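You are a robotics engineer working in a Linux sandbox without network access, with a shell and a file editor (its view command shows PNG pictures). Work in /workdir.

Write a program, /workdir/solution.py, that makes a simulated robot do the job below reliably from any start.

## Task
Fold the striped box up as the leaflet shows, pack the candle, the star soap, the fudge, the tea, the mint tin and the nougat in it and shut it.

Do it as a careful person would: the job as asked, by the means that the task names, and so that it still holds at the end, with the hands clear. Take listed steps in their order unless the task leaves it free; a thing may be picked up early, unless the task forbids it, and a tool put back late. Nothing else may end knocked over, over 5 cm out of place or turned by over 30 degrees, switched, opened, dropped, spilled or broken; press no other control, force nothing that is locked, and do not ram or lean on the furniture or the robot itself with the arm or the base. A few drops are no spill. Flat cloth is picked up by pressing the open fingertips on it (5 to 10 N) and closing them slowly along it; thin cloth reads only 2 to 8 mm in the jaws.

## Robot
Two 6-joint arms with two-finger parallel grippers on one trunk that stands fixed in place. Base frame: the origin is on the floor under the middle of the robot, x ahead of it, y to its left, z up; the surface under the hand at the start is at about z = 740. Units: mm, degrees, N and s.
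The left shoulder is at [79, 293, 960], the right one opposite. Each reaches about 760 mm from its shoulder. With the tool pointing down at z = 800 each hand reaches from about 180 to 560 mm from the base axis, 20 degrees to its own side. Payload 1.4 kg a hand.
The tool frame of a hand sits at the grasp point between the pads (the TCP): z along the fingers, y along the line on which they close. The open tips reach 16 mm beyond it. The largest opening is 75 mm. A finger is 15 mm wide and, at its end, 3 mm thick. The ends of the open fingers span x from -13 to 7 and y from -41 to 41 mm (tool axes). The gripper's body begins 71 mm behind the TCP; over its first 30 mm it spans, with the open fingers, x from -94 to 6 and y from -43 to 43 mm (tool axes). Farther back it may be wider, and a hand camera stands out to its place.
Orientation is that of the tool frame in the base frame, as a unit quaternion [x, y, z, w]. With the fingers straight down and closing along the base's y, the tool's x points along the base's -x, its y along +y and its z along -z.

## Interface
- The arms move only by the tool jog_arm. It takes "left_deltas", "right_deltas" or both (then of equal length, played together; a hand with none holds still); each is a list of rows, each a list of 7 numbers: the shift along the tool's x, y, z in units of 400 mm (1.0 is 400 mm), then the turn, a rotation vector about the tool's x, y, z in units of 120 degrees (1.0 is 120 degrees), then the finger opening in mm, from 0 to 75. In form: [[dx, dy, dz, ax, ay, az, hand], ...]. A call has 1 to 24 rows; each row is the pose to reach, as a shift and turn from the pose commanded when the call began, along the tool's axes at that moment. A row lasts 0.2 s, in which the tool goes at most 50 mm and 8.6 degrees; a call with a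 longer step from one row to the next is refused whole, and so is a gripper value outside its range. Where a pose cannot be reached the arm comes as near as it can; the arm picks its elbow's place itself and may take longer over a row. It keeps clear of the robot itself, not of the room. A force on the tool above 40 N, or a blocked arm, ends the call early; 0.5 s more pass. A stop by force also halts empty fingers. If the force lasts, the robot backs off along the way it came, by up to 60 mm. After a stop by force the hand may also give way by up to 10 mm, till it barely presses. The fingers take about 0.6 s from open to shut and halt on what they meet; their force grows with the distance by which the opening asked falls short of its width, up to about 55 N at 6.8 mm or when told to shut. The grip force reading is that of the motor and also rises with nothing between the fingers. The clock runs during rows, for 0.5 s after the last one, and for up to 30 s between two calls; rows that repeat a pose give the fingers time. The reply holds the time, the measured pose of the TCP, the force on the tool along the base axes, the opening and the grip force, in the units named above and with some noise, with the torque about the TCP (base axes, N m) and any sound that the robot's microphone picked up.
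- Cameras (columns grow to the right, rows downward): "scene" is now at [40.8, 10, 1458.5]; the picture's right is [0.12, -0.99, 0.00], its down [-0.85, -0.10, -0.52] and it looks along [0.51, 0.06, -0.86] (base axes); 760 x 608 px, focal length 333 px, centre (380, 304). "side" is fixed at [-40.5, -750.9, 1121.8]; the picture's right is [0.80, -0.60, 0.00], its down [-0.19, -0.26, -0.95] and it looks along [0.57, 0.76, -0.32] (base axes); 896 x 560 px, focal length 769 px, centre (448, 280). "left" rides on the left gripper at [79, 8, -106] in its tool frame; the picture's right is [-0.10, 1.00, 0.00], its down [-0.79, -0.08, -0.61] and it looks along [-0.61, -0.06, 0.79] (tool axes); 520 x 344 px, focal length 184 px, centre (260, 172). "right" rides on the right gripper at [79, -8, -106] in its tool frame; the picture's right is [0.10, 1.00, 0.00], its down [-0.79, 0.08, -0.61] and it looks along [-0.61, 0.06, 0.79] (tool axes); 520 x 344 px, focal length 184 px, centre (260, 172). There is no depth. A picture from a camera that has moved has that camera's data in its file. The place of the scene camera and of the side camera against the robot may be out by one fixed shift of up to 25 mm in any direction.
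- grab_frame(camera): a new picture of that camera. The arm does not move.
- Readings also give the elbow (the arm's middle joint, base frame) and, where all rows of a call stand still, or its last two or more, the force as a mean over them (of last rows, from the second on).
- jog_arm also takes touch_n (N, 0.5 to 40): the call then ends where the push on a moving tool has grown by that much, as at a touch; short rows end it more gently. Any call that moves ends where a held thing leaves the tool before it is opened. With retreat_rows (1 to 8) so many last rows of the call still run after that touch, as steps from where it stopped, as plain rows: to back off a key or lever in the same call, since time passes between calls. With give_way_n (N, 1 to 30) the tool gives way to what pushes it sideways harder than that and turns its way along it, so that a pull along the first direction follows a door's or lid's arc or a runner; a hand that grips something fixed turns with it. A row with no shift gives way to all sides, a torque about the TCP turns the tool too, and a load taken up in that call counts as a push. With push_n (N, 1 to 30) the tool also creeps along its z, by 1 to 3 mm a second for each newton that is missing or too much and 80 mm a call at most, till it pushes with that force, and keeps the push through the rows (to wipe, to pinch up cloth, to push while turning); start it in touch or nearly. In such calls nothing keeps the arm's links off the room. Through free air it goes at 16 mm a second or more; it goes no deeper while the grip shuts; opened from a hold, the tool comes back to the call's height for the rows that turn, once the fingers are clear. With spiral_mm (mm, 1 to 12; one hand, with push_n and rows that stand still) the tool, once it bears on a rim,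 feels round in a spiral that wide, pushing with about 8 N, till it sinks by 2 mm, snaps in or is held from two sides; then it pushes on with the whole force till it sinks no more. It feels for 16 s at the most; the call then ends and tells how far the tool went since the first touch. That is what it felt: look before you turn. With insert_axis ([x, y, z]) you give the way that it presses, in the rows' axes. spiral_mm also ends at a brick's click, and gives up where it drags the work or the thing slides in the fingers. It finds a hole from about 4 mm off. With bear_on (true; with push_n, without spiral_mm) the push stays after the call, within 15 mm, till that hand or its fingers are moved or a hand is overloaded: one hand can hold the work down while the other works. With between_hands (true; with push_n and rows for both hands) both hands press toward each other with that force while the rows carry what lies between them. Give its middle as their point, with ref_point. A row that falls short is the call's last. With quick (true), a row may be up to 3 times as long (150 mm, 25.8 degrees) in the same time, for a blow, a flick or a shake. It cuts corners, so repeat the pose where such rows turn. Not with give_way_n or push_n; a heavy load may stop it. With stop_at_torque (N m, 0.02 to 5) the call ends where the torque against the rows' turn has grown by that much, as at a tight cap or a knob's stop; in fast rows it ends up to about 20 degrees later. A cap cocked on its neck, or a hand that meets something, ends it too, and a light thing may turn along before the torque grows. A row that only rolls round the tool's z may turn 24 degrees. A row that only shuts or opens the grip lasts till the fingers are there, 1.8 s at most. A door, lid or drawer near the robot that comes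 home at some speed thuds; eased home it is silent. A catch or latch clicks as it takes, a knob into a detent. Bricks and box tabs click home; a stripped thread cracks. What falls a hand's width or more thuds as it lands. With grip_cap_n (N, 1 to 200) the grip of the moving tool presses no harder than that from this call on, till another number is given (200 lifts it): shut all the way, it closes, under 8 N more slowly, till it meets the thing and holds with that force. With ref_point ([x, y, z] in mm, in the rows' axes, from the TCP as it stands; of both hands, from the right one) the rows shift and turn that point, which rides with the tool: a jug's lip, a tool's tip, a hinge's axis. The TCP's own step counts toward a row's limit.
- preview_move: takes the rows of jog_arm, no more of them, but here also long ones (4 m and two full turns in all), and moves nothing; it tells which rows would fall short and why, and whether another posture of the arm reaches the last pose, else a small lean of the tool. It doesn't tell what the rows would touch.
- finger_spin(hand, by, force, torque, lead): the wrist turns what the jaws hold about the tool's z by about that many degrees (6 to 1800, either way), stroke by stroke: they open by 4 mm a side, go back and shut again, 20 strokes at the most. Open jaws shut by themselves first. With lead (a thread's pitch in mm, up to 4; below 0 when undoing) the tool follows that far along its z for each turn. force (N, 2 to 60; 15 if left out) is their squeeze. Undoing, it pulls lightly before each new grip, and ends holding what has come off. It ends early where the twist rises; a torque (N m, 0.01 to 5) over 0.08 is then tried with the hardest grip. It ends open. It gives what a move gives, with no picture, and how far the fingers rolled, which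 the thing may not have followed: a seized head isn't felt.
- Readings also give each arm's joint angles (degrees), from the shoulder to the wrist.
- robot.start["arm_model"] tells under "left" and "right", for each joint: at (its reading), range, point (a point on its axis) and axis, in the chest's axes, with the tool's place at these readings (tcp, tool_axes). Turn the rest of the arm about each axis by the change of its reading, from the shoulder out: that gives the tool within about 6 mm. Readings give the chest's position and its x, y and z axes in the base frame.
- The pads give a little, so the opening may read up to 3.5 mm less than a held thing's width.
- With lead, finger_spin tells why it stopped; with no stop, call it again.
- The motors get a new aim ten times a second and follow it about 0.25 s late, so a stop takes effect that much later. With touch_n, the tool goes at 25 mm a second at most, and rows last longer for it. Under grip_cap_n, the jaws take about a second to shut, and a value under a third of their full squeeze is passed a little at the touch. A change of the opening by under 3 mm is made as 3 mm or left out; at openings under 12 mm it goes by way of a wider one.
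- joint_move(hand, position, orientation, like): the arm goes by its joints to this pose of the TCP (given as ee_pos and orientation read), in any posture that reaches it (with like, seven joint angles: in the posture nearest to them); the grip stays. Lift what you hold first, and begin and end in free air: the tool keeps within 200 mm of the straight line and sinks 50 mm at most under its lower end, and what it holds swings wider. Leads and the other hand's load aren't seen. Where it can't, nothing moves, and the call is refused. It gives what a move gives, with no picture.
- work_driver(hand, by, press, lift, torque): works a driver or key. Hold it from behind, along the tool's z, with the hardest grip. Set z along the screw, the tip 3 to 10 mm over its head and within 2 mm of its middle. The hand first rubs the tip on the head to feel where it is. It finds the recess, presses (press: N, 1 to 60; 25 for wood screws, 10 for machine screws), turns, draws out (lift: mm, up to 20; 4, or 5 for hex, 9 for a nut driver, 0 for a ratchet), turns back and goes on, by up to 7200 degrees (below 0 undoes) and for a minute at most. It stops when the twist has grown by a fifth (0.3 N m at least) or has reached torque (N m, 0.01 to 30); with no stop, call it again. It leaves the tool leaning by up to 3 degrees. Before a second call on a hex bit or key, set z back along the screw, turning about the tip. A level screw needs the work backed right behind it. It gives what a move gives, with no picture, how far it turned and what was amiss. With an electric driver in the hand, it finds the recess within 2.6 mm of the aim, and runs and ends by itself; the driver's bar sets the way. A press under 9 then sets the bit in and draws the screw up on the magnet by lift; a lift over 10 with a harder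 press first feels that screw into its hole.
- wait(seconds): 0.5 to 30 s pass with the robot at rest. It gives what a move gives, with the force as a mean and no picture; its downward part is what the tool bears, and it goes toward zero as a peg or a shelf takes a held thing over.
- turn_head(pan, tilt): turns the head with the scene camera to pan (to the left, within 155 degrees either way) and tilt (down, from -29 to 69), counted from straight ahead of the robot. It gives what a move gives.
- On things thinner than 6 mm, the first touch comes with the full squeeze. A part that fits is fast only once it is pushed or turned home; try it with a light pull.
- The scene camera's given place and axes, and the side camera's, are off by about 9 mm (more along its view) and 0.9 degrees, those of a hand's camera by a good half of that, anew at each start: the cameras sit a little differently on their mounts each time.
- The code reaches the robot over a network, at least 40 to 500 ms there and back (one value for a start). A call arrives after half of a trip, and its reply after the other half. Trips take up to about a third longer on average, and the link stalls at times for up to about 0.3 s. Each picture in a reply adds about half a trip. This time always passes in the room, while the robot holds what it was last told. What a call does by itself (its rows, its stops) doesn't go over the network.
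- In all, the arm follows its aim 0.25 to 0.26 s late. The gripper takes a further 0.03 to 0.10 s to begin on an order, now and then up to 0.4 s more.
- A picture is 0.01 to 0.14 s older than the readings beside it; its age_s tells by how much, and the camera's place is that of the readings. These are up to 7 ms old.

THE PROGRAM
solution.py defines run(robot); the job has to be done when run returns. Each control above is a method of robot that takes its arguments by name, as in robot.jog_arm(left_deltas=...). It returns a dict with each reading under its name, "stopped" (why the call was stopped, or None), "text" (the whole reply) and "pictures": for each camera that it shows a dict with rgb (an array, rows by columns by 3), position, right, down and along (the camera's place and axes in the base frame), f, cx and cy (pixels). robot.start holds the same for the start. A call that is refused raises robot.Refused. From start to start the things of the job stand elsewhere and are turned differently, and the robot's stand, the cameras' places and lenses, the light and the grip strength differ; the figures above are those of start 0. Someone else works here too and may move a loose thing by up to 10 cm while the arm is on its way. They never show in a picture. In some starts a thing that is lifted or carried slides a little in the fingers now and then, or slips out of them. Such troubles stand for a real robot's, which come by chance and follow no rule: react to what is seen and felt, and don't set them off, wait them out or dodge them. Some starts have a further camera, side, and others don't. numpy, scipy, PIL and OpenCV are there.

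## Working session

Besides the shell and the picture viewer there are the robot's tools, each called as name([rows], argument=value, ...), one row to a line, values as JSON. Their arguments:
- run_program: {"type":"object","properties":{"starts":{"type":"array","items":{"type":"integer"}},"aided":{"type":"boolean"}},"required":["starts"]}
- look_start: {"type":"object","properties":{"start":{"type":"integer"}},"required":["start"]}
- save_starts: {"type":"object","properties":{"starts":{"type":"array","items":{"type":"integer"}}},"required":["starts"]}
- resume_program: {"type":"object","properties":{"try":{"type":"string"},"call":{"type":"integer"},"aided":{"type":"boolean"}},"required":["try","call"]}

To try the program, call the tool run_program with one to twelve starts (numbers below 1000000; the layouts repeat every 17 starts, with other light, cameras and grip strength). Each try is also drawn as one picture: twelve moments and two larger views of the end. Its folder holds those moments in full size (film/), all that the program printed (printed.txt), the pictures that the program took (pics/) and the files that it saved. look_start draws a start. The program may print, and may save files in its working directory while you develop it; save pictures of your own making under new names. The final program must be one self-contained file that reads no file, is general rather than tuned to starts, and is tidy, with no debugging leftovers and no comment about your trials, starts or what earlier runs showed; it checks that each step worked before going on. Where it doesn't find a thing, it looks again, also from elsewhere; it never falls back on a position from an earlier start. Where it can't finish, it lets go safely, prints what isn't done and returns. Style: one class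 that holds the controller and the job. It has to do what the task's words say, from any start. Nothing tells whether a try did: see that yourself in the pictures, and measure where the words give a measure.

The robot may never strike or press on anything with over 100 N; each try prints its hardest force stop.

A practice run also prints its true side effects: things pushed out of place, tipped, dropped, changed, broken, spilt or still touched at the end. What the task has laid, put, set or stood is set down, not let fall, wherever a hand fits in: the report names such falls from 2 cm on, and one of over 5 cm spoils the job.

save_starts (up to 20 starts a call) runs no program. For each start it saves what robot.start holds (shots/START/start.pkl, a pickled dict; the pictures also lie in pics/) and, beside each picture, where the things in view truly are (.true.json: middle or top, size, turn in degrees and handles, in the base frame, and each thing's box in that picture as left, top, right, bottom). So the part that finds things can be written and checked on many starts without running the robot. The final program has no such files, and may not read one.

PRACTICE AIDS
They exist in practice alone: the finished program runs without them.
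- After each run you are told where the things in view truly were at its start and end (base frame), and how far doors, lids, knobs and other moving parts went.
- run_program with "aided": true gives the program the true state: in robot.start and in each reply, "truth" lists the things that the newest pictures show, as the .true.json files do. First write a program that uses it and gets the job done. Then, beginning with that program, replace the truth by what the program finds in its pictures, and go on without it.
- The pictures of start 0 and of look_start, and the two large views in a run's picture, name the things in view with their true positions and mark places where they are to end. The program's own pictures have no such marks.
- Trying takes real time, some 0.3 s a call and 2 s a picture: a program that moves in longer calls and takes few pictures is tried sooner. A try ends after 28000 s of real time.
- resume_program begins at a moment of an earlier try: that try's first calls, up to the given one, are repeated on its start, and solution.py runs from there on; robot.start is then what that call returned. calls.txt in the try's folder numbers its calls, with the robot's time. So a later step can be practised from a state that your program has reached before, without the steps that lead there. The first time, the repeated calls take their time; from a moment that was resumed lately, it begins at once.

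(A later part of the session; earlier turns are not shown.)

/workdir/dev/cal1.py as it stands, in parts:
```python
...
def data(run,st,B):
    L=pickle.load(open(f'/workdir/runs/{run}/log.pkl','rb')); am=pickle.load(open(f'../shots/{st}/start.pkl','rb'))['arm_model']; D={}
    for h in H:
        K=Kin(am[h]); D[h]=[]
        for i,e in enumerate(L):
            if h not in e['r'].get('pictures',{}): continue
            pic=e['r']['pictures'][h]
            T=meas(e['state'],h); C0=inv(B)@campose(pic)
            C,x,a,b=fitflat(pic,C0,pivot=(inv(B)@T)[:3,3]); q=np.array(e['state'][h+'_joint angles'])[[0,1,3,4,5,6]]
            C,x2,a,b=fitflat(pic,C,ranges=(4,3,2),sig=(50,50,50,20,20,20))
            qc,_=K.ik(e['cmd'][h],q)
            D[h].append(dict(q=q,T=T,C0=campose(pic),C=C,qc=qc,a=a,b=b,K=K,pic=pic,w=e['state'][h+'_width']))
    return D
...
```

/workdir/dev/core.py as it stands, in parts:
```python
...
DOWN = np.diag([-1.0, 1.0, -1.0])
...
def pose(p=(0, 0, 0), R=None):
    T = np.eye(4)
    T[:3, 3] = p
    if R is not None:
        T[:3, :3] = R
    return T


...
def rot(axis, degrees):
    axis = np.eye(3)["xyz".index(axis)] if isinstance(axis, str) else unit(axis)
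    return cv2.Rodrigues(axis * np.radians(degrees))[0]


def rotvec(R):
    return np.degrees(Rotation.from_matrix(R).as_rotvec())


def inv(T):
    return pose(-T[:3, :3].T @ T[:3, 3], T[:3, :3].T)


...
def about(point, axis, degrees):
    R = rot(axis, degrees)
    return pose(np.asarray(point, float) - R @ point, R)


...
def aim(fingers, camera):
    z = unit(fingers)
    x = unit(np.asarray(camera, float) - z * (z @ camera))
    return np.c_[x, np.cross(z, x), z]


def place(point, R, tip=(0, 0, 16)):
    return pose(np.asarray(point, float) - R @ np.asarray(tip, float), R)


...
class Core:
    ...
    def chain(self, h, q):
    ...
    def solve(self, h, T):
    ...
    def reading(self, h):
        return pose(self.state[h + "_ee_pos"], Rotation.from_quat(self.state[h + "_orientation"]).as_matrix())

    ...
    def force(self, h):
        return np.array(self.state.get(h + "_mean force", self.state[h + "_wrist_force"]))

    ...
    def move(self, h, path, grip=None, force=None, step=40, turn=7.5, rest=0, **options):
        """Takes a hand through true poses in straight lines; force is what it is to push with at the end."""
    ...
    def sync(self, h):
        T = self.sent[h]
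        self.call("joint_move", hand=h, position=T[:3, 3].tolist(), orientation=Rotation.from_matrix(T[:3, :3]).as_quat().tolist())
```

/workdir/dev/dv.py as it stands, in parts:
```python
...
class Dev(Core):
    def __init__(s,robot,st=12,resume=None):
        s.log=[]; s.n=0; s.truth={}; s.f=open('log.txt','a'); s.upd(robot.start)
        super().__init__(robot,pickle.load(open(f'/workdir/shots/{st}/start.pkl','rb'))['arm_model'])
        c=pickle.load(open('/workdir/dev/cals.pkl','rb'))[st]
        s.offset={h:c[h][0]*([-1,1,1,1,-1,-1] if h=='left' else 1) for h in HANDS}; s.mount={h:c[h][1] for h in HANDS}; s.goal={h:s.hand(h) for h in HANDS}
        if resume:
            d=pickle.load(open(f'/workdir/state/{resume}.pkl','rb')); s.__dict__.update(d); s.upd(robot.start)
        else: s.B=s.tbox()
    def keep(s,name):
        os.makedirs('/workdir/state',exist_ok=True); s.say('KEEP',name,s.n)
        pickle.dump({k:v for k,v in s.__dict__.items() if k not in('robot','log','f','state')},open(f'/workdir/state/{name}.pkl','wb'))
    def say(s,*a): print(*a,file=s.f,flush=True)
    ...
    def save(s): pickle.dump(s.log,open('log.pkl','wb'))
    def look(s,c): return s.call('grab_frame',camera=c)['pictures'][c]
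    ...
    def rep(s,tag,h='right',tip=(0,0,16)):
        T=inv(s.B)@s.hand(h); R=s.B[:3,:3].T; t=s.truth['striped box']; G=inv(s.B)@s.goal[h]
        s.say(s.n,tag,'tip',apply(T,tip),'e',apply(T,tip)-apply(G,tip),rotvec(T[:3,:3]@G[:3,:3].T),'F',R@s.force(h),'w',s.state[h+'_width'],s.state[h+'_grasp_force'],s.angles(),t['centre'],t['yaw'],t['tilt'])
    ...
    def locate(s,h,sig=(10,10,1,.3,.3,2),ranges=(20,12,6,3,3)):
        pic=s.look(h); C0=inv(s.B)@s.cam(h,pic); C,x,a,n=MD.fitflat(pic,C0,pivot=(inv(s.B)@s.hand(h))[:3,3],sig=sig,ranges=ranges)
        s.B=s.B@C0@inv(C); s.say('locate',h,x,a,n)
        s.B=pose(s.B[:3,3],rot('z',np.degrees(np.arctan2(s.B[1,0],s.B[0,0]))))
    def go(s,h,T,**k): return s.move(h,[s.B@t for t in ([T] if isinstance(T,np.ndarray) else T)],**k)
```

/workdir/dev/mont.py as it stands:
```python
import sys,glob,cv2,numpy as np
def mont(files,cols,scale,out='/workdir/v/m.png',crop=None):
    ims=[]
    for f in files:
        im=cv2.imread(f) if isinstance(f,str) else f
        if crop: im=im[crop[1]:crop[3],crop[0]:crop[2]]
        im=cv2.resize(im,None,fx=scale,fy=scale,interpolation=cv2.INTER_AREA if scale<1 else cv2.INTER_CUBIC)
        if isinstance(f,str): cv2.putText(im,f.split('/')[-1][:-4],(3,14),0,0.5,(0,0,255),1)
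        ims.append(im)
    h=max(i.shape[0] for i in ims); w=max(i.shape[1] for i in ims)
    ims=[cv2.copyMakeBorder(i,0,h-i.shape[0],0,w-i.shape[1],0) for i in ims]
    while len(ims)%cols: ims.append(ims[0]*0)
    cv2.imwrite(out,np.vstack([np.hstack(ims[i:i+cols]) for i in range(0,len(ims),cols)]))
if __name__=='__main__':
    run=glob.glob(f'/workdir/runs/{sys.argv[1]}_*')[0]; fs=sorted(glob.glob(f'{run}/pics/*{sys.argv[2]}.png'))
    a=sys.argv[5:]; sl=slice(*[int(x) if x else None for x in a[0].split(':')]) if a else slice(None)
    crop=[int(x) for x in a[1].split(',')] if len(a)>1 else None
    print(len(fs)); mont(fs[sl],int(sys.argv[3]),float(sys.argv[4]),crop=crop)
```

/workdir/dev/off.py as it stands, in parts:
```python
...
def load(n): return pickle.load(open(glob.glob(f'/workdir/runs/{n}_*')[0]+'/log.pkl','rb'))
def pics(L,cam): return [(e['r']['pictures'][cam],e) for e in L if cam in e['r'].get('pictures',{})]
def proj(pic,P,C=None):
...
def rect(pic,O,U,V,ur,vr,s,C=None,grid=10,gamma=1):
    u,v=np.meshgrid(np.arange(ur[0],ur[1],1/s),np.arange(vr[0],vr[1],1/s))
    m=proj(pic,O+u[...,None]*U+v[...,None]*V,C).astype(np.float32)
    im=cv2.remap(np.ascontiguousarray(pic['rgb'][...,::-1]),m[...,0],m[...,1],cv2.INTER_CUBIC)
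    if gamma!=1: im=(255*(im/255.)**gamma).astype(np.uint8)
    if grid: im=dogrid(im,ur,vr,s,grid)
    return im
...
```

run_program(starts=[12], aided=true)

```text
start 12: the program ran to its end; ended at 32 s after 23 calls; force stops 3, the hardest at 46 N; side effects: none; picture: runs/014_start12/film.png
truly, at the start (base frame, mm): striped box middle [349.0, -190.0, 741.0], turned 172.0 degrees; candle middle [415.0, 219.0, 759.0], turned 26.0 degrees; striped box inside top [349.0, -192.0, 742.0], turned 172.0 degrees; star soap middle [479.0, 247.0, 758.0], turned 13.0 degrees; fudge middle [444.0, 144.0, 758.0], turned 109.0 degrees; tea middle [509.0, 170.0, 759.0], turned 28.0 degrees; mint tin middle [474.0, 70.0, 758.0], turned 10.0 degrees; nougat middle [539.0, 96.0, 758.0], turned 116.0 degrees; striped box front wall middle [363.0, -96.0, 741.0], turned to -0.0 degrees (shut 90.0, open 0.0); striped box wall top middle [367.0, -68.0, 741.0], turned to -0.0 degrees (shut 90.0, open 0.0); striped box inner wall middle [371.0, -40.0, 741.0], turned to -0.0 degrees (shut 90.0, open 0.0); striped box right front ear middle [248.0, -78.0, 741.0], turned to -0.0 degrees (shut 90.0, open 0.0); striped box right side middle [233.0, -173.0, 741.0], turned to -0.0 degrees (shut 90.0, open 0.0); treats board middle [477.0, 157.0, 744.0], turned 22.0 degrees; striped box left front ear middle [479.0, -112.0, 741.0], turned to -0.0 degrees (shut 90.0, open 0.0); striped box left side middle [465.0, -207.0, 741.0], turned to -0.0 degrees (shut 90.0, open 0.0)
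truly, at the end (base frame, mm): striped box middle [347.0, -192.0, 741.0], turned 172.0 degrees; candle middle [415.0, 219.0, 759.0], turned 26.0 degrees; striped box inside top [347.0, -193.0, 742.0], turned 172.0 degrees; star soap middle [479.0, 247.0, 758.0], turned 13.0 degrees; fudge middle [444.0, 144.0, 758.0], turned 109.0 degrees; tea middle [509.0, 170.0, 759.0], turned 28.0 degrees; mint tin middle [474.0, 70.0, 758.0], turned 10.0 degrees; nougat middle [539.0, 96.0, 758.0], turned 116.0 degrees; striped box right side middle [231.0, -175.0, 741.0], turned to 0.2 degrees (shut 90.0, open 0.0); striped box right front ear middle [245.0, -80.0, 741.0], turned to 0.1 degrees (shut 90.0, open 0.0); striped box right back ear middle [218.0, -269.0, 741.0], turned to 0.1 degrees (shut 90.0, open 0.0); striped box front wall middle [361.0, -97.0, 741.0], turned to 0.0 degrees (shut 90.0, open 0.0); striped box back wall middle [333.0, -287.0, 741.0], turned to -0.0 degrees (shut 90.0, open 0.0); striped box wall top middle [365.0, -69.0, 741.0], turned to -0.0 degrees (shut 90.0, open 0.0); striped box inner wall middle [369.0, -42.0, 741.0], turned to -0.0 degrees (shut 90.0, open 0.0); striped box right lid wing middle [213.0, -366.0, 741.0], turned to 0.0 degrees (shut 90.0, open 0.0)
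truly, parts that move: striped box front wall turns from 90 (shut) to 0 (open) degrees: -0 at the start, -0 to 0.1 on the way, 0 at the end; striped box wall top turns from 90 (shut) to 0 (open) degrees: -0 at the start, -0 to -0 on the way, -0 at the end; striped box inner wall turns from 90 (shut) to 0 (open) degrees: -0 at the start, -0 to -0 on the way, -0 at the end; striped box right front ear turns from 90 (shut) to 0 (open) degrees: -0 at the start, -0 to 0.1 on the way, 0.1 at the end; striped box right side turns from 90 (shut) to 0 (open) degrees: -0 at the start, -0 to 0.2 on the way, 0.2 at the end; striped box left front ear turns from 90 (shut) to 0 (open) degrees: -0 at the start, -0 to -0 on the way, 0 at the end; striped box left side turns from 90 (shut) to 0 (open) degrees: -0 at the start, -0 to 0.8 on the way, 0.7 at the end; striped box left back ear turns from 90 (shut) to 0 (open) degrees: 0 at the start, 0 to 0.2 on the way, 0.2 at the end
```

```bash
cd /workdir; cat runs/014*/log.txt | cut -c1-220; python3 dev/mont.py 014 side 2 1 1: 200,100,800,480
```

```text
sync 1.8
2 s tip [  77.8 -386.8  195.1] e [-0.1  0.2 -0. ] [0.1 0.  0. ] F [-0.1 -0.4  1.1] w 74.9 0.1 {} [349.0, -190.0, 741.0] 172.0 0
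2 s tip [  48.9 -105.4  197.6] e [-0.   0.1  0. ] [-0. -0. -0.] F [0.3 0.1 0.2] w 74.9 0.0 {} [349.0, -190.0, 741.0] 172.0 0
locate right [-13.4  -3.1  -0.2   0.1   0.2   0.8] 86 89
7 touch tip [-109.8    0.2    2.7] e [0.7 0.2 1.7] [0.2 0.1 0.4] F [-0.4  0.3  1.5] w 74.9 0.2 {} [349.0, -190.0, 741.0] 172.0 0
   # 8 ['stops so far: 1, the hardest at 46 N', 'stopped in row 3 (right hand): the force on the tool passed its limit at 46 N (the readings are from after the stop); the commanded pose is now the measured one']
8 press tip [-108.6    2.3    1.7] e [0. 0. 0.] [0. 0. 0.] F [ 0.5 -0.6  5.1] w 74.9 0.1 {} [349.0, -190.0, 741.0] 172.0 0
   # 9 ['stops so far: 2, the hardest at 46 N', 'stopped in row 2 (right hand): the force on the tool passed its limit at 44 N (the readings are from after the stop); the commanded pose is now the measured one']
9 close tip [-107.2    3.     1. ] e [0. 0. 0.] [0. 0. 0.] F [-1.1 -1.1  5.4] w 70.2 5.6 {} [349.0, -191.0, 741.0] 172.0 0
   # 10 ['stops so far: 3, the hardest at 46 N', 'stopped in row 3 (right hand): the force on the tool passed its limit at 44 N (the readings are from after the stop); the commanded pose is now the measured one']
10 roll tip [-106.2    3.3    3.4] e [0. 0. 0.] [0. 0. 0.] F [-1.1 -1.4  5.7] w 65.9 0.1 {} [348.0, -191.0, 741.0] 172.0 0
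   # 12 ['stops so far: 3, the hardest at 46 N']
12 open tip [-102.7    3.5   16.7] e [1.3 3.5 0.3] [ 1.1 -0.1  0.4] F [ 4.7 -1.8 23.5] w 74.2 0.1 {} [346.0, -191.0, 741.0] 172.0 0
   # 13 ['stops so far: 3, the hardest at 46 N']
13 up tip [-104.1    1.    44.4] e [ 3.8  1.  -0.6] [-0.1 -1.  -0.1] F [3.6 1.1 0.1] w 74.9 0.1 {} [345.0, -191.0, 741.0] 172.0 0
   # 14 ['stops so far: 3, the hardest at 46 N']
locate right [-6.6 -1.4 -0.3  0.1 -0.1 -0. ] 58 60
   # 16 ['stops so far: 3, the hardest at 46 N']
16 touch tip [115.    1.1   5.1] e [4.5 1.1 4.1] [-0.  -1.5  0.1] F [0.  1.2 1.6] w 74.9 0.1 {} [345.0, -191.0, 741.0] 172.0 0
   # 17 ["right hand out of reach, approached as far as the arm can: row 1 (row 1: the arm would meet the robot's body; short by 17.0 mm and 3.0 degrees)", 'stops so far: 3, the hardest at 46 N']
17 press tip [115.    1.2   5.1] e [4.5 1.2 5.1] [-0.  -1.5  0.1] F [-0.7  0.6  0.6] w 74.9 0.1 {} [345.0, -191.0, 741.0] 172.0 0
   # 18 ['stops so far: 3, the hardest at 46 N']
18 close tip [114.9   1.2   5.3] e [4.4 1.2 5.3] [-0.  -1.5  0. ] F [ 0.   0.2 -0.1] w 38.9 0.1 {} [345.0, -191.0, 741.0] 172.0 0
   # 19 ['stops so far: 3, the hardest at 46 N']
19 roll tip [110.7  -3.9  13.1] e [-10.7  -3.9   3.8] [-0.7  2.7  1. ] F [ 1.2  1.6 -0.3] w 38.9 0.1 {} [345.0, -191.0, 741.0] 172.0 0
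   # 21 ['stops so far: 3, the hardest at 46 N']
21 open tip [122.1  -3.3  21.8] e [ 0.8 -3.3 12.5] [-0.3 -0.4 -0.1] F [ 1.1 -0.6  1.1] w 74.9 0.0 {} [346.0, -192.0, 741.0] 172.0 0
   # 22 ['stops so far: 3, the hardest at 46 N']
22 up tip [118.5  -6.7  55.6] e [-5.  -6.7 10.6] [-0.9 -0.3  0.1] F [-1.2 -0.3 -0.5] w 74.9 0.0 {} [347.0, -192.0, 741.0] 172.0 0
KEEP a 23
4
```

```bash
cd /workdir; cat > solution.py <<'E'
import sys; sys.path.insert(0,'/workdir/dev')
from dv import *
def run(robot):
    b=Dev(robot)
    try: job(b)
    finally: b.save()
def prev(b,h,Ts):
    I=inv(b.sent[h]); rows=[[*map(float,(I@T)[:3,3]/400),*map(float,rotvec((I@T)[:3,:3])/120),75.] for T in Ts]
    return b.robot.preview_move(**{h+'_deltas':rows})
def job(b):
    b.sync('left'); b.sync('right')
    b.move('left',pose([300,200,950],DOWN))
    for R in (aim([0,0,-1],[0,1,0]),aim([-.5,.3,-1],[1,0,0])):
        b.go('right',place([-160,40,30],R),grip=0,rest=1)
        for p in ([0,0,4],[0,0,-3],[0,0,-7],[0,0,-11],[0,0,-7],[0,15,-9],[0,-15,-9],[0,0,-9],[15,0,-9],[-15,0,-9],[0,0,-9],[0,0,10]):
            b.go('right',place(np.array([-160,40,0])+p,R),rest=2); b.rep(str(p))
    b.move('right',pose([330,-200,800],DOWN),grip=75)
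    r=prev(b,'right',[pose([x,-200,760],DOWN) for x in (320,300,280,260,240,220,200,300)]); b.say(r)
E
```

```text
(no output)
```

run_program(starts=[12], aided=true)

```text
start 12: the program ran to its end; ended at 44 s after 31 calls; force stops 0; side effects: none; picture: runs/015_start12/film.png
truly, at the start (base frame, mm): striped box middle [349.0, -190.0, 741.0], turned 172.0 degrees; candle middle [415.0, 219.0, 759.0], turned 26.0 degrees; striped box inside top [349.0, -192.0, 742.0], turned 172.0 degrees; star soap middle [479.0, 247.0, 758.0], turned 13.0 degrees; fudge middle [444.0, 144.0, 758.0], turned 109.0 degrees; tea middle [509.0, 170.0, 759.0], turned 28.0 degrees; mint tin middle [474.0, 70.0, 758.0], turned 10.0 degrees; nougat middle [539.0, 96.0, 758.0], turned 116.0 degrees; striped box front wall middle [363.0, -96.0, 741.0], turned to -0.0 degrees (shut 90.0, open 0.0); striped box wall top middle [367.0, -68.0, 741.0], turned to -0.0 degrees (shut 90.0, open 0.0); striped box inner wall middle [371.0, -40.0, 741.0], turned to -0.0 degrees (shut 90.0, open 0.0); striped box right front ear middle [248.0, -78.0, 741.0], turned to -0.0 degrees (shut 90.0, open 0.0); striped box right side middle [233.0, -173.0, 741.0], turned to -0.0 degrees (shut 90.0, open 0.0); treats board middle [477.0, 157.0, 744.0], turned 22.0 degrees; striped box left front ear middle [479.0, -112.0, 741.0], turned to -0.0 degrees (shut 90.0, open 0.0); striped box left side middle [465.0, -207.0, 741.0], turned to -0.0 degrees (shut 90.0, open 0.0)
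truly, at the end (base frame, mm): striped box middle [345.0, -189.0, 741.0], turned 173.0 degrees; candle middle [415.0, 219.0, 759.0], turned 26.0 degrees; striped box inside top [345.0, -190.0, 742.0], turned 173.0 degrees; star soap middle [479.0, 247.0, 758.0], turned 13.0 degrees; fudge middle [444.0, 144.0, 758.0], turned 109.0 degrees; tea middle [509.0, 170.0, 759.0], turned 28.0 degrees; mint tin middle [474.0, 70.0, 758.0], turned 10.0 degrees; nougat middle [539.0, 96.0, 758.0], turned 116.0 degrees; striped box back wall middle [333.0, -284.0, 741.0], turned to -0.0 degrees (shut 90.0, open 0.0); striped box front wall middle [357.0, -94.0, 741.0], turned to -0.0 degrees (shut 90.0, open 0.0); striped box left side middle [461.0, -204.0, 741.0], turned to -0.0 degrees (shut 90.0, open 0.0); striped box right side middle [229.0, -174.0, 741.0], turned to 0.0 degrees (shut 90.0, open 0.0); striped box wall top middle [361.0, -66.0, 741.0], turned to 0.0 degrees (shut 90.0, open 0.0); striped box left back ear middle [449.0, -298.0, 741.0], turned to 0.0 degrees (shut 90.0, open 0.0); striped box right back ear middle [217.0, -268.0, 741.0], turned to 0.0 degrees (shut 90.0, open 0.0); striped box left front ear middle [473.0, -108.0, 741.0], turned to 0.0 degrees (shut 90.0, open 0.0)
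truly, parts that move: striped box front wall turns from 90 (shut) to 0 (open) degrees: -0 at the start, -0 to -0 on the way, -0 at the end; striped box wall top turns from 90 (shut) to 0 (open) degrees: -0 at the start, -0 to -0 on the way, 0 at the end; striped box inner wall turns from 90 (shut) to 0 (open) degrees: -0 at the start, -0 to -0 on the way, -0 at the end; striped box right front ear turns from 90 (shut) to 0 (open) degrees: -0 at the start, -0 to -0 on the way, 0 at the end; striped box right side turns from 90 (shut) to 0 (open) degrees: -0 at the start, -0 to -0 on the way, 0 at the end; striped box left front ear turns from 90 (shut) to 0 (open) degrees: -0 at the start, -0 to -0 on the way, 0 at the end; striped box left side turns from 90 (shut) to 0 (open) degrees: -0 at the start, -0 to -0 on the way, -0 at the end; striped box left back ear turns from 90 (shut) to 0 (open) degrees: 0 at the start, 0 to 0 on the way, 0 at the end
```

```bash
cd /workdir; cat runs/015*/log.txt | cut -c1-120 | head -30; tail -1 runs/015*/log.txt | cut -c1-1500; cat > /tmp/a.py <<'E'
import sys; sys.path.insert(0,'/workdir/dev')
from core import *
import pickle,glob
class R: start=pickle.load(open('/workdir/shots/12/start.pkl','rb'))
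c=Core(R); np.set_printoptions(precision=2,suppress=True,linewidth=200)
L=pickle.load(open(glob.glob('/workdir/runs/015*/log.pkl')[0],'rb')); h='right'; X=[];Y=[]
for e in L[3:]:
    c.state=s=e['state']; q=c.solve(h,c.reading(h)); qc=c.solve(h,e['cmd'][h]); T,P,A=c.chain(h,q)
    tau=(np.cross(T[:3,3]-P,c.force(h))*A).sum(1)/1000+A@s[h+'_torque']; X.append(np.radians(q-qc)); Y.append(tau)
X=np.array(X);Y=np.array(Y)
for j in range(6): p=np.polyfit(X[:,j],Y[:,j],1); print(j,p,(Y[:,j]-np.polyval(p,X[:,j])).std(),Y[:,j].std())
E
python3 /tmp/a.py
```

```text
5 [0, 0, 4] tip [-159.2   39.2    5.3] e [ 0.8 -0.8  1.3] [ 0.1  0.  -0.1] F [0.1 0.1 0.7] w 0.0 45.6 {} [349.0, -190.0,
6 [0, 0, -3] tip [-159.4   39.5   -0.1] e [ 0.6 -0.5  2.9] [ 0.  -0.  -0.1] F [0.5 0.6 2.6] w 0.0 44.6 {} [349.0, -190.0
7 [0, 0, -7] tip [-159.7   40.4   -1.3] e [0.3 0.4 5.7] [ 0.4 -0.  -0.1] F [-2.  -1.5  9.5] w 0.0 45.1 {} [349.0, -190.0
8 [0, 0, -11] tip [-159.4   41.3   -2.5] e [0.6 1.3 8.5] [ 0.6 -0.1 -0.3] F [ 4.7  0.4 14.6] w 0.0 45.6 {} [349.0, -190.
9 [0, 0, -7] tip [-160.    41.6   -1.4] e [-0.   1.6  5.6] [ 0.6  0.1 -0.3] F [ 0.1 -2.2 10.3] w 0.0 45.6 {} [349.0, -19
10 [0, 15, -9] tip [-160.    44.1   -2.1] e [  0.  -10.9   6.9] [-2.1  0.  -0.3] F [-0.4 -7.2 15.8] w 0.0 45.3 {} [349.0
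11 [0, -15, -9] tip [-159.1   36.7   -1. ] e [ 0.9 11.7  8. ] [ 2.9 -0.2 -0.2] F [3.4 4.1 7.7] w 0.0 45.3 {} [349.0, -19
12 [0, 0, -9] tip [-160.    41.4   -1.3] e [0.  1.4 7.7] [ 1.  -0.1 -0.3] F [-1.9 -3.2 10.5] w 0.0 45.2 {} [349.0, -190.
13 [15, 0, -9] tip [-157.4   40.1   -1.5] e [-12.4   0.1   7.5] [ 0.1  2.5 -0.2] F [-3.2 -1.8  9.8] w 0.0 45.5 {} [349.0
14 [-15, 0, -9] tip [-161.2   42.4   -1.1] e [13.8  2.4  7.9] [ 0.3 -3.2 -0.7] F [ 6.6 -0.5  9. ] w 0.0 44.8 {} [349.0, 
15 [0, 0, -9] tip [-159.9   41.5   -1.6] e [0.1 1.5 7.4] [ 0.2 -0.4 -0.3] F [-1.7 -2.4 11.4] w 0.0 45.9 {} [349.0, -190.
16 [0, 0, 10] tip [-158.6   41.1    9. ] e [ 1.4  1.1 -1. ] [ 0.1 -0.3 -0.1] F [-2.6 -1.4 -2.1] w 0.0 45.5 {} [349.0, -1
18 [0, 0, 4] tip [-159.5   40.2    4.7] e [0.5 0.2 0.7] [-0.4 -0.1  0.3] F [0.1 0.3 1.4] w 0.0 45.3 {} [349.0, -190.0, 7
19 [0, 0, -3] tip [-159.3   42.3    1.7] e [0.7 2.3 4.7] [0.5 0.  0.1] F [ 3.  -0.9 11. ] w 0.0 45.4 {} [349.0, -190.0, 
20 [0, 0, -7] tip [-159.2   42.8    0.8] e [0.8 2.8 7.8] [1.1 0.1 0.1] F [ 6.9 -1.5 17.8] w 0.0 44.9 {} [349.0, -190.0, 
21 [0, 0, -11] tip [-159.3   43.2   -0.2] e [ 0.7  3.2 10.8] [ 1.7 -0.   0.3] F [ 9.5 -2.6 22.9] w 0.0 45.2 {} [349.0, -
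22 [0, 0, -7] tip [-159.4   43.     0.6] e [0.6 3.  7.6] [ 1.7 -0.   0.3] F [ 6.5 -3.7 18.6] w 0.0 45.3 {} [349.0, -190.
23 [0, 15, -9] tip [-159.3   46.1   -0.5] e [ 0.7 -8.9  8.5] [-1.1 -0.   0.7] F [ 8.8 -8.4 25.4] w 0.0 45.1 {} [349.0, -
24 [0, -15, -9] tip [-159.3   39.3    1. ] e [ 0.7 14.3 10. ] [ 4.8 -0.3  0.7] F [ 5.9  2.3 14.7] w 0.0 45.0 {} [349.0, 
25 [0, 0, -9] tip [-159.4   42.8    0.5] e [0.6 2.8 9.5] [ 2.4 -0.   0.4] F [ 4.8 -5.1 18.9] w 0.0 45.0 {} [349.0, -190.
26 [15, 0, -9] tip [-158.3   41.4    1.3] e [-13.3   1.4  10.3] [1.5 2.9 0.4] F [-0.3 -1.7 12.7] w 0.0 45.1 {} [349.0, -
27 [-15, 0, -9] tip [-160.6   43.5   -0.5] e [14.4  3.5  8.5] [ 2.9 -2.8  0.8] F [11.4 -4.3 24.1] w 0.0 45.3 {} [349.0, 
28 [0, 0, -9] tip [-159.3   42.3    0.6] e [0.7 2.3 9.6] [ 2.5 -0.2  0.7] F [ 4.6 -3.5 19.8] w 0.0 45.4 {} [349.0, -190.
29 [0, 0, 10] tip [-159.6   40.6    7.9] e [ 0.4  0.6 -2.1] [ 0.6 -0.3  0.4] F [-1.9 -0.9 -1.9] w 0.0 45.1 {} [349.0, -1
{'stopped': None, 'text': 'every row is in reach', 'every row is in reach': '', 'truth': [{'name': 'striped box', 'centr
{'stopped': None, 'text': 'every row is in reach', 'every row is in reach': '', 'truth': [{'name': 'striped box', 'centre': [345.0, -189.0, 741.0], 'size': [182.0, 139.0, 2.0], 'yaw': 173.0, 'tilt': 0, 'foot_top_z': [740.0, 742.0]}, {'name': 'candle', 'centre': [415.0, 219.0, 759.0], 'size': [37.0, 37.0, 20.0], 'yaw': 26.0, 'tilt': 0, 'foot_top_z': [749.0, 769.0]}, {'name': 'striped box inside', 'top': [345.0, -190.0, 742.0], 'size': [156.0, 106.0], 'yaw': 173.0}, {'name': 'star soap', 'centre': [479.0, 247.0, 758.0], 'size': [44.0, 42.0, 18.0], 'yaw': 13.0, 'tilt': 0, 'foot_top_z': [749.0, 767.0]}, {'name': 'fudge', 'centre': [444.0, 144.0, 758.0], 'size': [52.0, 26.0, 19.0], 'yaw': 109.0, 'tilt': 0, 'foot_top_z':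 [749.0, 768.0]}, {'name': 'tea', 'centre': [509.0, 170.0, 759.0], 'size': [38.0, 38.0, 20.0], 'yaw': 28.0, 'tilt': 0, 'foot_top_z': [749.0, 769.0]}, {'name': 'mint tin', 'centre': [474.0, 70.0, 758.0], 'size': [39.0, 39.0, 18.0], 'yaw': 10.0, 'tilt': 0, 'foot_top_z': [749.0, 767.0]}, {'name': 'nougat', 'centre': [539.0, 96.0, 758.0], 'size': [52.0, 24.0, 18.0], 'yaw': 116.0, 'tilt': 0, 'foot_top_z': [749.0, 767.0]}, {'name': 'striped box back wall', 'centre': [333.0, -284.0, 741.0], 'moves': 'turns', 'axis': [-0.99, 0.13, 0.0], 'pivot': [336.0, -258.0, 741.0], 'now': -0.0, 'shut_open': [90.0, 0.0]}, {'name': 'striped box front wall', 'centre': [357.0, -94.0, 741.0], 'moves': 'turns', 'axis': [0.99, -0.13, 0.0], 'pivot': [354.0, -120.0, 741.0], 'now': -0.0, 'shut_op
0 [216.67   0.45] 0.7000520149550854 1.3407625236189689
1 [383.35  -0.36] 1.4140703427732992 3.130188778156976
2 [149.39  -1.09] 1.1396462814250627 1.54887574257949
3 [18.55 -0.2 ] 0.5317076628305476 0.6991025252875479
4 [14.31  0.04] 0.14613457354627254 0.33709031508391324
5 [ 9.16 -0.03] 0.1031095454288579 0.14271551356721093
```

```bash
cd /workdir; sed -i 's/^STIFFNESS = .*/STIFFNESS = np.array([220.0, 350.0, 190.0, 22.0, 14.0, 11.0])/' dev/core.py; cat > solution.py <<'E'
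import sys; sys.path.insert(0,'/workdir/dev')
from dv import *
import time
def run(robot):
    b=Dev(robot)
    try: job(b)
    finally: b.save()
def prev(b,h,Ts):
    I=inv(b.sent[h]); rows=[[*map(float,(I@T)[:3,3]/400),*map(float,rotvec((I@T)[:3,:3])/120),float(b.grip[h])] for T in Ts]
    return b.robot.preview_move(**{h+'_deltas':rows})['text']
def job(b):
    b.sync('left'); b.sync('right'); rng=np.random.default_rng(0); D=[]
    b.move('left',pose([300,250,950],DOWN))
    R=aim([0,0,-1],[0,-1,0])
    b.move('right',pose([330,-200,800],R),grip=75)
    t=time.time()
    for y in (-200,-100):
      for z in (756,790):
        b.say(y,z,prev(b,'right',[pose([x,y,z],R) for x in range(270,180,-10)]))
    b.say(time.time()-t)
    for hold,g in ((place([400,-130,775],aim([0,-.7,-.7],[-1,0,0])),0),(place([400,-130,775],aim([0,0,-1],[-1,0,0])),0)):
        b.move('right',pose([400,-450,820],DOWN),grip=0); b.move('left',hold,grip=g,rest=1)
        for R in (DOWN,aim([0,0,-1],[0,-1,0]),aim([0,.4,-1],[0,-1,0])):
            b.move('right',place([400,-400,780],R))
            for x in (400,470,330):
                b.say(x,prev(b,'right',[place([x,y,775],R) for y in range(-330,-120,10)]))
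E
```

```text
(no output)
```

run_program(starts=[12], aided=true)

```text
start 12: the program crashed; ended at 25 s after 23 calls; force stops 0; side effects: none; picture: runs/016_start12/film.png
truly, at the start (base frame, mm): striped box middle [349.0, -190.0, 741.0], turned 172.0 degrees; candle middle [415.0, 219.0, 759.0], turned 26.0 degrees; striped box inside top [349.0, -192.0, 742.0], turned 172.0 degrees; star soap middle [479.0, 247.0, 758.0], turned 13.0 degrees; fudge middle [444.0, 144.0, 758.0], turned 109.0 degrees; tea middle [509.0, 170.0, 759.0], turned 28.0 degrees; mint tin middle [474.0, 70.0, 758.0], turned 10.0 degrees; nougat middle [539.0, 96.0, 758.0], turned 116.0 degrees; striped box front wall middle [363.0, -96.0, 741.0], turned to -0.0 degrees (shut 90.0, open 0.0); striped box wall top middle [367.0, -68.0, 741.0], turned to -0.0 degrees (shut 90.0, open 0.0); striped box inner wall middle [371.0, -40.0, 741.0], turned to -0.0 degrees (shut 90.0, open 0.0); striped box right front ear middle [248.0, -78.0, 741.0], turned to -0.0 degrees (shut 90.0, open 0.0); striped box right side middle [233.0, -173.0, 741.0], turned to -0.0 degrees (shut 90.0, open 0.0); treats board middle [477.0, 157.0, 744.0], turned 22.0 degrees; striped box left front ear middle [479.0, -112.0, 741.0], turned to -0.0 degrees (shut 90.0, open 0.0); striped box left side middle [465.0, -207.0, 741.0], turned to -0.0 degrees (shut 90.0, open 0.0)
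truly, at the end (base frame, mm): striped box middle [349.0, -190.0, 741.0], turned 172.0 degrees; candle middle [415.0, 219.0, 759.0], turned 26.0 degrees; striped box inside top [349.0, -192.0, 742.0], turned 172.0 degrees; star soap middle [479.0, 247.0, 758.0], turned 13.0 degrees; fudge middle [444.0, 144.0, 758.0], turned 109.0 degrees; tea middle [509.0, 170.0, 759.0], turned 28.0 degrees; mint tin middle [474.0, 70.0, 758.0], turned 10.0 degrees; nougat middle [539.0, 96.0, 758.0], turned 116.0 degrees; striped box front wall middle [363.0, -96.0, 741.0], turned to -0.0 degrees (shut 90.0, open 0.0); striped box left front ear middle [479.0, -112.0, 741.0], turned to -0.0 degrees (shut 90.0, open 0.0); striped box wall top middle [367.0, -68.0, 741.0], turned to -0.0 degrees (shut 90.0, open 0.0); striped box left lid wing middle [428.0, -395.0, 741.0], turned to 0.0 degrees (shut 90.0, open 0.0); striped box inner wall middle [371.0, -40.0, 741.0], turned to -0.0 degrees (shut 90.0, open 0.0); striped box left side middle [465.0, -207.0, 741.0], turned to -0.0 degrees (shut 90.0, open 0.0); striped box lid flap middle [309.0, -463.0, 741.0], turned to 0.0 degrees (shut 90.0, open 0.0); striped box lid middle [322.0, -376.0, 741.0], turned to 0.0 degrees (shut 90.0, open 0.0)
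truly, parts that move: striped box front wall turns from 90 (shut) to 0 (open) degrees: -0 at the start, -0 to -0 on the way, -0 at the end; striped box wall top turns from 90 (shut) to 0 (open) degrees: -0 at the start, -0 to -0 on the way, -0 at the end; striped box inner wall turns from 90 (shut) to 0 (open) degrees: -0 at the start, -0 to -0 on the way, -0 at the end; striped box right front ear turns from 90 (shut) to 0 (open) degrees: -0 at the start, -0 to -0 on the way, -0 at the end; striped box right side turns from 90 (shut) to 0 (open) degrees: -0 at the start, -0 to -0 on the way, -0 at the end; striped box left front ear turns from 90 (shut) to 0 (open) degrees: -0 at the start, -0 to -0 on the way, -0 at the end; striped box left side turns from 90 (shut) to 0 (open) degrees: -0 at the start, -0 to -0 on the way, -0 at the end; striped box back wall turns from 90 (shut) to 0 (open) degrees: -0 at the start, -0 to -0 on the way, -0 at the end
Traceback (most recent call last):
  File "solution.py", line 6, in run
    try: job(b)
         ~~~^^^
  File "solution.py", line 22, in job
    b.move('right',pose([400,-450,820],DOWN),grip=0); b.move('left',hold,grip=g,rest=1)
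                                                      ~~~~~~^^^^^^^^^^^^^^^^^^^^^^^^^^^
  File "/workdir/dev/core.py", line 204, in move
    raise Trouble(f"the {h} hand can't reach {T[:3, 3].round()} {q.round()}")
core.Trouble: the left hand can't reach [ 400. -127.  790.] [-45. 124. -72. 116.  99. -45.]
```

```bash
cd /workdir; cat runs/016*/log.txt | cut -c1-420
```

```text
-200 756 right hand would fall short: row 6, 7, 8, 9 (row 6: the arm would meet the robot's body; short by 8.0 mm and 0.0 degrees; no clear posture reaches the last pose from here)
-200 790 right hand would fall short: row 6, 7, 8, 9 (row 6: the arm would meet the robot's body; short by 8.0 mm and 0.0 degrees; no clear posture reaches the last pose from here)
-100 756 right hand would fall short: row 6, 7, 8, 9 (row 6: the arm would meet the robot's body; short by 7.0 mm and 0.0 degrees; no clear posture reaches the last pose from here)
-100 790 right hand would fall short: row 6, 7, 8, 9 (row 6: the arm would meet the robot's body; short by 7.0 mm and 0.0 degrees; no clear posture reaches the last pose from here)
1.0273001194000244
400 right hand would fall short: row 21 (row 21: the arm would meet the other arm; short by 5.0 mm and 0.0 degrees; no clear posture reaches the last pose from here; it does with the tool turned by [0.0, 15.0, 0.0] degrees about the base axes)
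470 every row is in reach
330 every row is in reach
400 right hand would fall short: row 18, 19, 20, 21 (row 18: the arm would meet the other arm; short by 9.0 mm and 0.0 degrees; no clear posture reaches the last pose from here; it does with the tool turned by [15.0, 0.0, 0.0] degrees about the base axes)
470 right hand would fall short: row 18, 19, 20, 21 (row 18: the arm would meet the other arm; short by 7.0 mm and 0.0 degrees; no clear posture reaches the last pose from here; it does with the tool turned by [11.0, 11.0, 0.0] degrees about the base axes)
330 right hand would fall short: row 21 (row 21: the arm would meet the other arm; short by 13.0 mm and 0.0 degrees; no clear posture reaches the last pose from here; it does with the tool turned by [0.0, -15.0, 0.0] degrees about the base axes)
400 every row is in reach
470 every row is in reach
330 every row is in reach
```

```bash
cd /workdir/dev; cat > /tmp/a.py <<'E'
import sys; sys.path.insert(0,'/workdir/dev')
from off import *
ims=[]
for st in range(17):
    r=pickle.load(open(f'../shots/{st}/start.pkl','rb'))
    a=rect(r['pictures']['side'],np.array([0,0,740.]),np.array([0,-1.,0]),np.array([-1.,0,0]),(-400,650),(-850,-100),0.38,grid=0)
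    for x in range(200,850,100): cv2.line(a,(0,int((850-x)*.38)),(999,int((850-x)*.38)),(0,0,255) if x==400 else (0,160,255),1)
    for y in range(-600,400,100): cv2.line(a,(int((400-y)*.38),0),(int((400-y)*.38),999),(0,0,255) if y==0 else (0,160,255),1)
    cv2.putText(a,str(st),(3,20),0,.7,(255,0,0),2); ims.append(a)
mont(ims,4,1)
E
python3 /tmp/a.py
```

```text
(no output)
```

View /workdir/v/m.png

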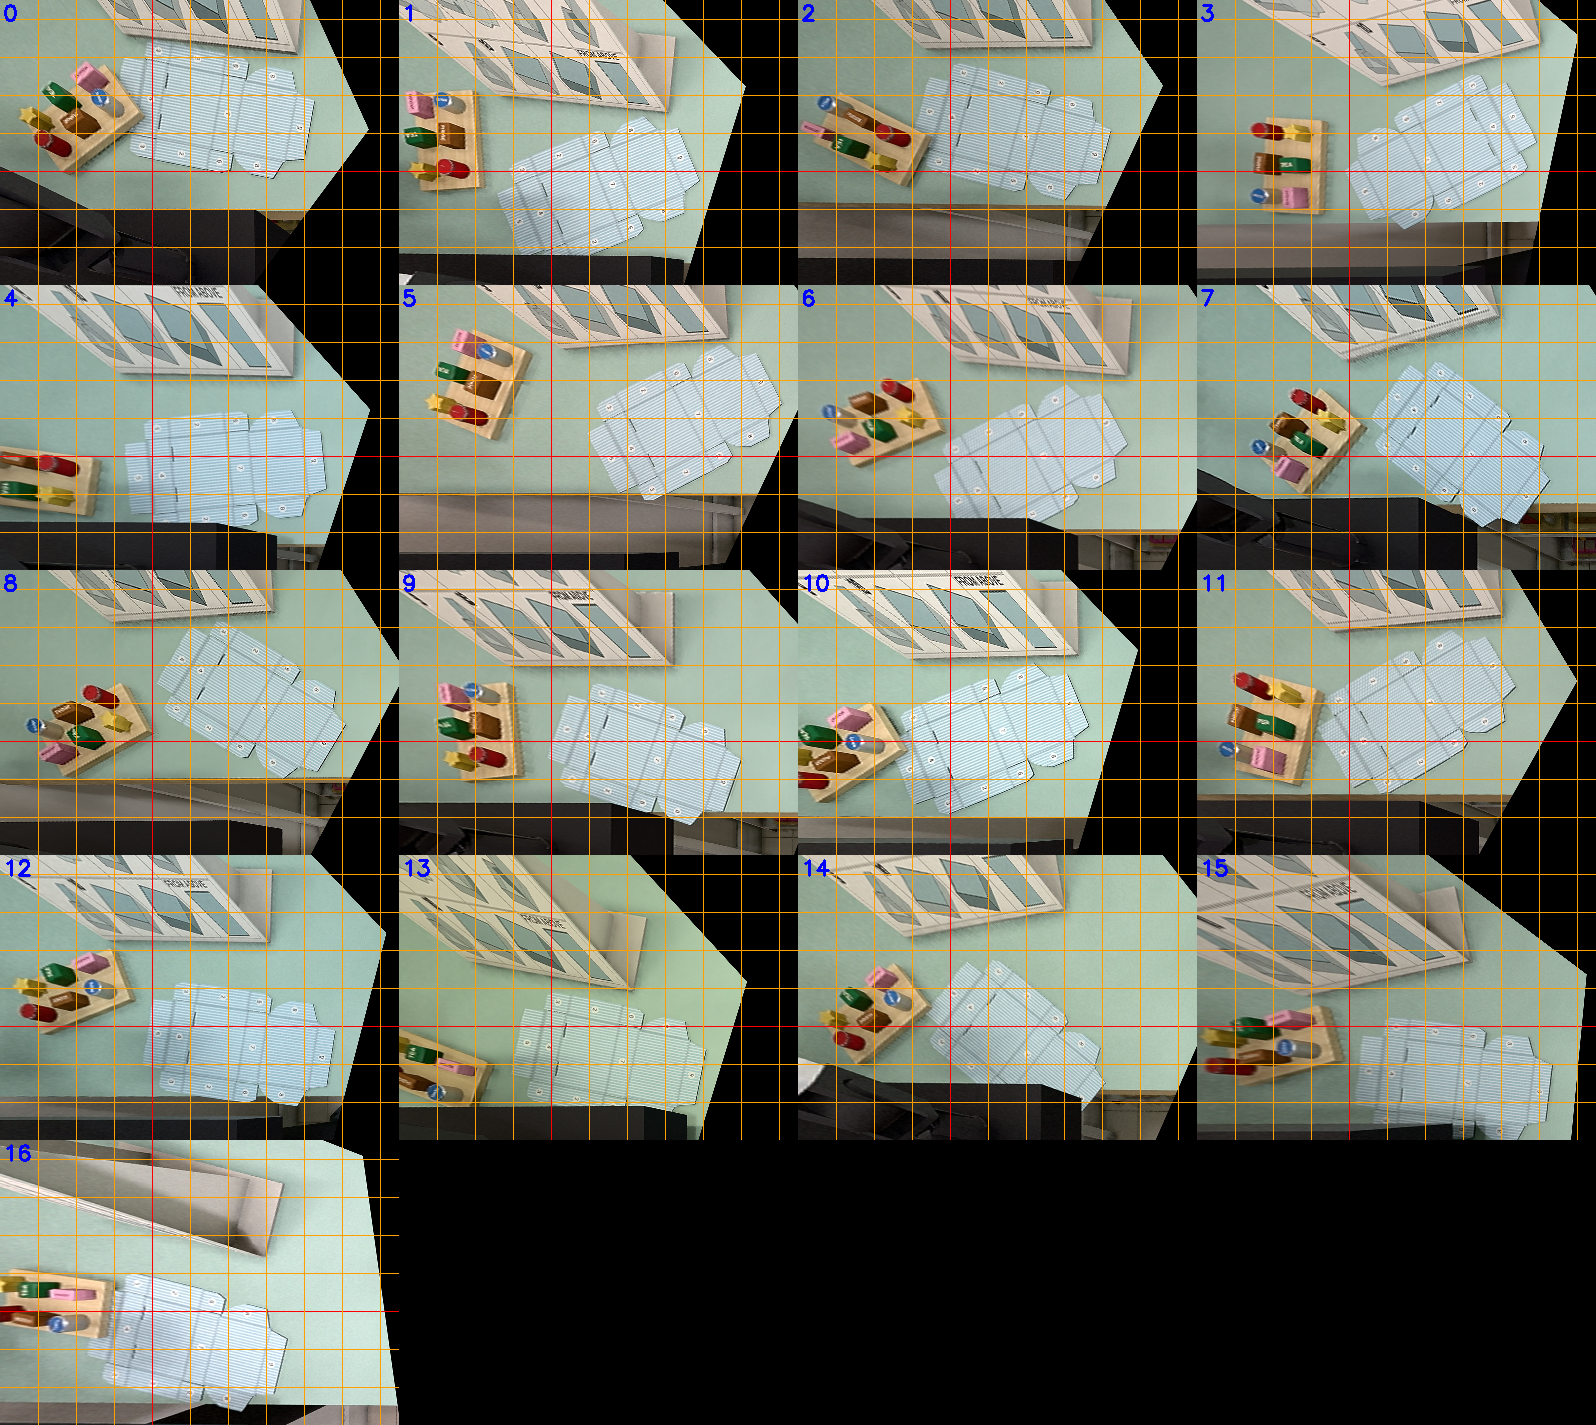

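```bash
cd /workdir; cat > solution.py <<'E'
import sys; sys.path.insert(0,'/workdir/dev')
from dv import *
def run(robot):
    b=Dev(robot)
    try: job(b)
    finally: b.save()
def pry(b,h,edge,out,cam,roll=27,press=16,cap=15):
    out=np.array([*out,0.]); edge=np.array([*edge,0.]); R=aim([0,0,-1],cam); c=edge+out*(5-37.5)
    b.go(h,place(c+[0,0,25],R),grip=75,rest=1); b.locate(h)
    b.go(h,place(c+[0,0,0],R),step=12); b.rep('touch',h)
    b.go(h,place(c+[0,0,-2],R),force=[0,0,-press],rest=1); b.rep('press',h)
    b.go(h,place(c+[0,0,-2],R),force=[0,0,-press],rest=5,grip=40,grip_cap_n=cap); b.rep('close',h)
    w=b.state[h+'_width']; c=edge-out*w/2-[0,0,2]; pivot=edge-out*(w+1)
    ax=np.cross(out,[0,0,1])
    b.go(h,[about(pivot,ax,a)@place(c,R) for a in np.linspace(0,roll,6)[1:]],force=[0,0,-press*.8]); b.rep('roll',h)
    b.look('side')
    b.go(h,about(pivot,ax,roll)@place(c,R),grip=75,rest=2,force=[0,0,-5]); b.rep('open',h)
    b.go(h,place(c+[0,0,45],R)); b.rep('up',h)
def drag(b,h,at,goal,press=6):
    R=aim([0,0,-1],[1,0,0]); T=place([*at,0],R)
    b.go(h,pose([0,0,30])@T,grip=75); b.locate(h,ranges=(30,20,12,6,3))
    b.go(h,T,step=15); b.go(h,T,force=[0,0,-press]); b.rep('press',h)
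    b.move(h,goal@T,force=[0,0,-press],step=15,turn=4,rest=1); b.B=goal; b.rep('dragged',h)
    b.go(h,pose([0,0,40])@T,step=15,rest=1); b.rep('up',h); b.locate(h,sig=(20,20,1,.3,.3,8),ranges=(40,30,20,12,6,3))
def job(b):
    b.sync('left'); b.sync('right')
    b.move('left',pose([300,200,950],DOWN))
    drag(b,'right',(0,40),pose([400,-170,740],rot('z',185)))
    drag(b,'right',(0,95),pose([400,-170,740],rot('z',170)))
    drag(b,'right',(0,40),pose([395,-170,740],rot('z',180)))
    pry(b,'right',(-143,0),(-1,0),[0,1,0])
    pry(b,'right',(143,0),(1,0),[0,1,0])
    b.look('side'); b.keep('a')
E
```

```text
(no output)
```

run_program(starts=[12], aided=true)

```text
start 12: the program ran to its end; ended at 59 s after 43 calls; force stops 0; side effects: none; picture: runs/017_start12/film.png
truly, at the start (base frame, mm): striped box middle [349.0, -190.0, 741.0], turned 172.0 degrees; candle middle [415.0, 219.0, 759.0], turned 26.0 degrees; striped box inside top [349.0, -192.0, 742.0], turned 172.0 degrees; star soap middle [479.0, 247.0, 758.0], turned 13.0 degrees; fudge middle [444.0, 144.0, 758.0], turned 109.0 degrees; tea middle [509.0, 170.0, 759.0], turned 28.0 degrees; mint tin middle [474.0, 70.0, 758.0], turned 10.0 degrees; nougat middle [539.0, 96.0, 758.0], turned 116.0 degrees; striped box front wall middle [363.0, -96.0, 741.0], turned to -0.0 degrees (shut 90.0, open 0.0); striped box wall top middle [367.0, -68.0, 741.0], turned to -0.0 degrees (shut 90.0, open 0.0); striped box inner wall middle [371.0, -40.0, 741.0], turned to -0.0 degrees (shut 90.0, open 0.0); striped box right front ear middle [248.0, -78.0, 741.0], turned to -0.0 degrees (shut 90.0, open 0.0); striped box right side middle [233.0, -173.0, 741.0], turned to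 -0.0 degrees (shut 90.0, open 0.0); treats board middle [477.0, 157.0, 744.0], turned 22.0 degrees; striped box left front ear middle [479.0, -112.0, 741.0], turned to -0.0 degrees (shut 90.0, open 0.0); striped box left side middle [465.0, -207.0, 741.0], turned to -0.0 degrees (shut 90.0, open 0.0)
truly, at the end (base frame, mm): striped box middle [399.0, -172.0, 741.0], turned 171.0 degrees; candle middle [415.0, 219.0, 759.0], turned 26.0 degrees; striped box inside top [399.0, -173.0, 742.0], turned 171.0 degrees; star soap middle [479.0, 247.0, 758.0], turned 13.0 degrees; fudge middle [444.0, 144.0, 758.0], turned 109.0 degrees; tea middle [509.0, 170.0, 759.0], turned 28.0 degrees; mint tin middle [474.0, 70.0, 758.0], turned 10.0 degrees; nougat middle [539.0, 96.0, 758.0], turned 116.0 degrees; striped box right side middle [284.0, -154.0, 746.0], turned to 11.4 degrees (shut 90.0, open 0.0); striped box right front ear middle [299.0, -59.0, 746.0], turned to 0.1 degrees (shut 90.0, open 0.0); striped box right back ear middle [270.0, -248.0, 746.0], turned to 0.2 degrees (shut 90.0, open 0.0); striped box front wall middle [414.0, -78.0, 741.0], turned to 0.1 degrees (shut 90.0, open 0.0); striped box back wall middle [384.0, -267.0, 741.0], turned to 0.0 degrees (shut 90.0, open 0.0); striped box wall top middle [418.0, -50.0, 741.0], turned to -0.0 degrees (shut 90.0, open 0.0); striped box inner wall middle [423.0, -22.0, 741.0], turned to 0.0 degrees (shut 90.0, open 0.0); striped box right lid wing middle [263.0, -345.0, 741.0], turned to 0.1 degrees (shut 90.0, open 0.0)
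truly, parts that move: striped box front wall turns from 90 (shut) to 0 (open) degrees: -0 at the start, -0 to 0.2 on the way, 0.1 at the end; striped box wall top turns from 90 (shut) to 0 (open) degrees: -0 at the start, -0 to -0 on the way, -0 at the end; striped box inner wall turns from 90 (shut) to 0 (open) degrees: -0 at the start, -0 to -0 on the way, 0 at the end; striped box right front ear turns from 90 (shut) to 0 (open) degrees: -0 at the start, -0 to 0.1 on the way, 0.1 at the end; striped box right side turns from 90 (shut) to 0 (open) degrees: -0 at the start, -0 to 11.4 on the way, 11.4 at the end; striped box left front ear turns from 90 (shut) to 0 (open) degrees: -0 at the start, -0 to 0.3 on the way, 0.3 at the end; striped box left side turns from 90 (shut) to 0 (open) degrees: -0 at the start, -0 to 0.2 on the way, 0.2 at the end; striped box back wall turns from 90 (shut) to 0 (open) degrees: -0 at the start, -0 to 0.2 on the way, 0 at the end
```

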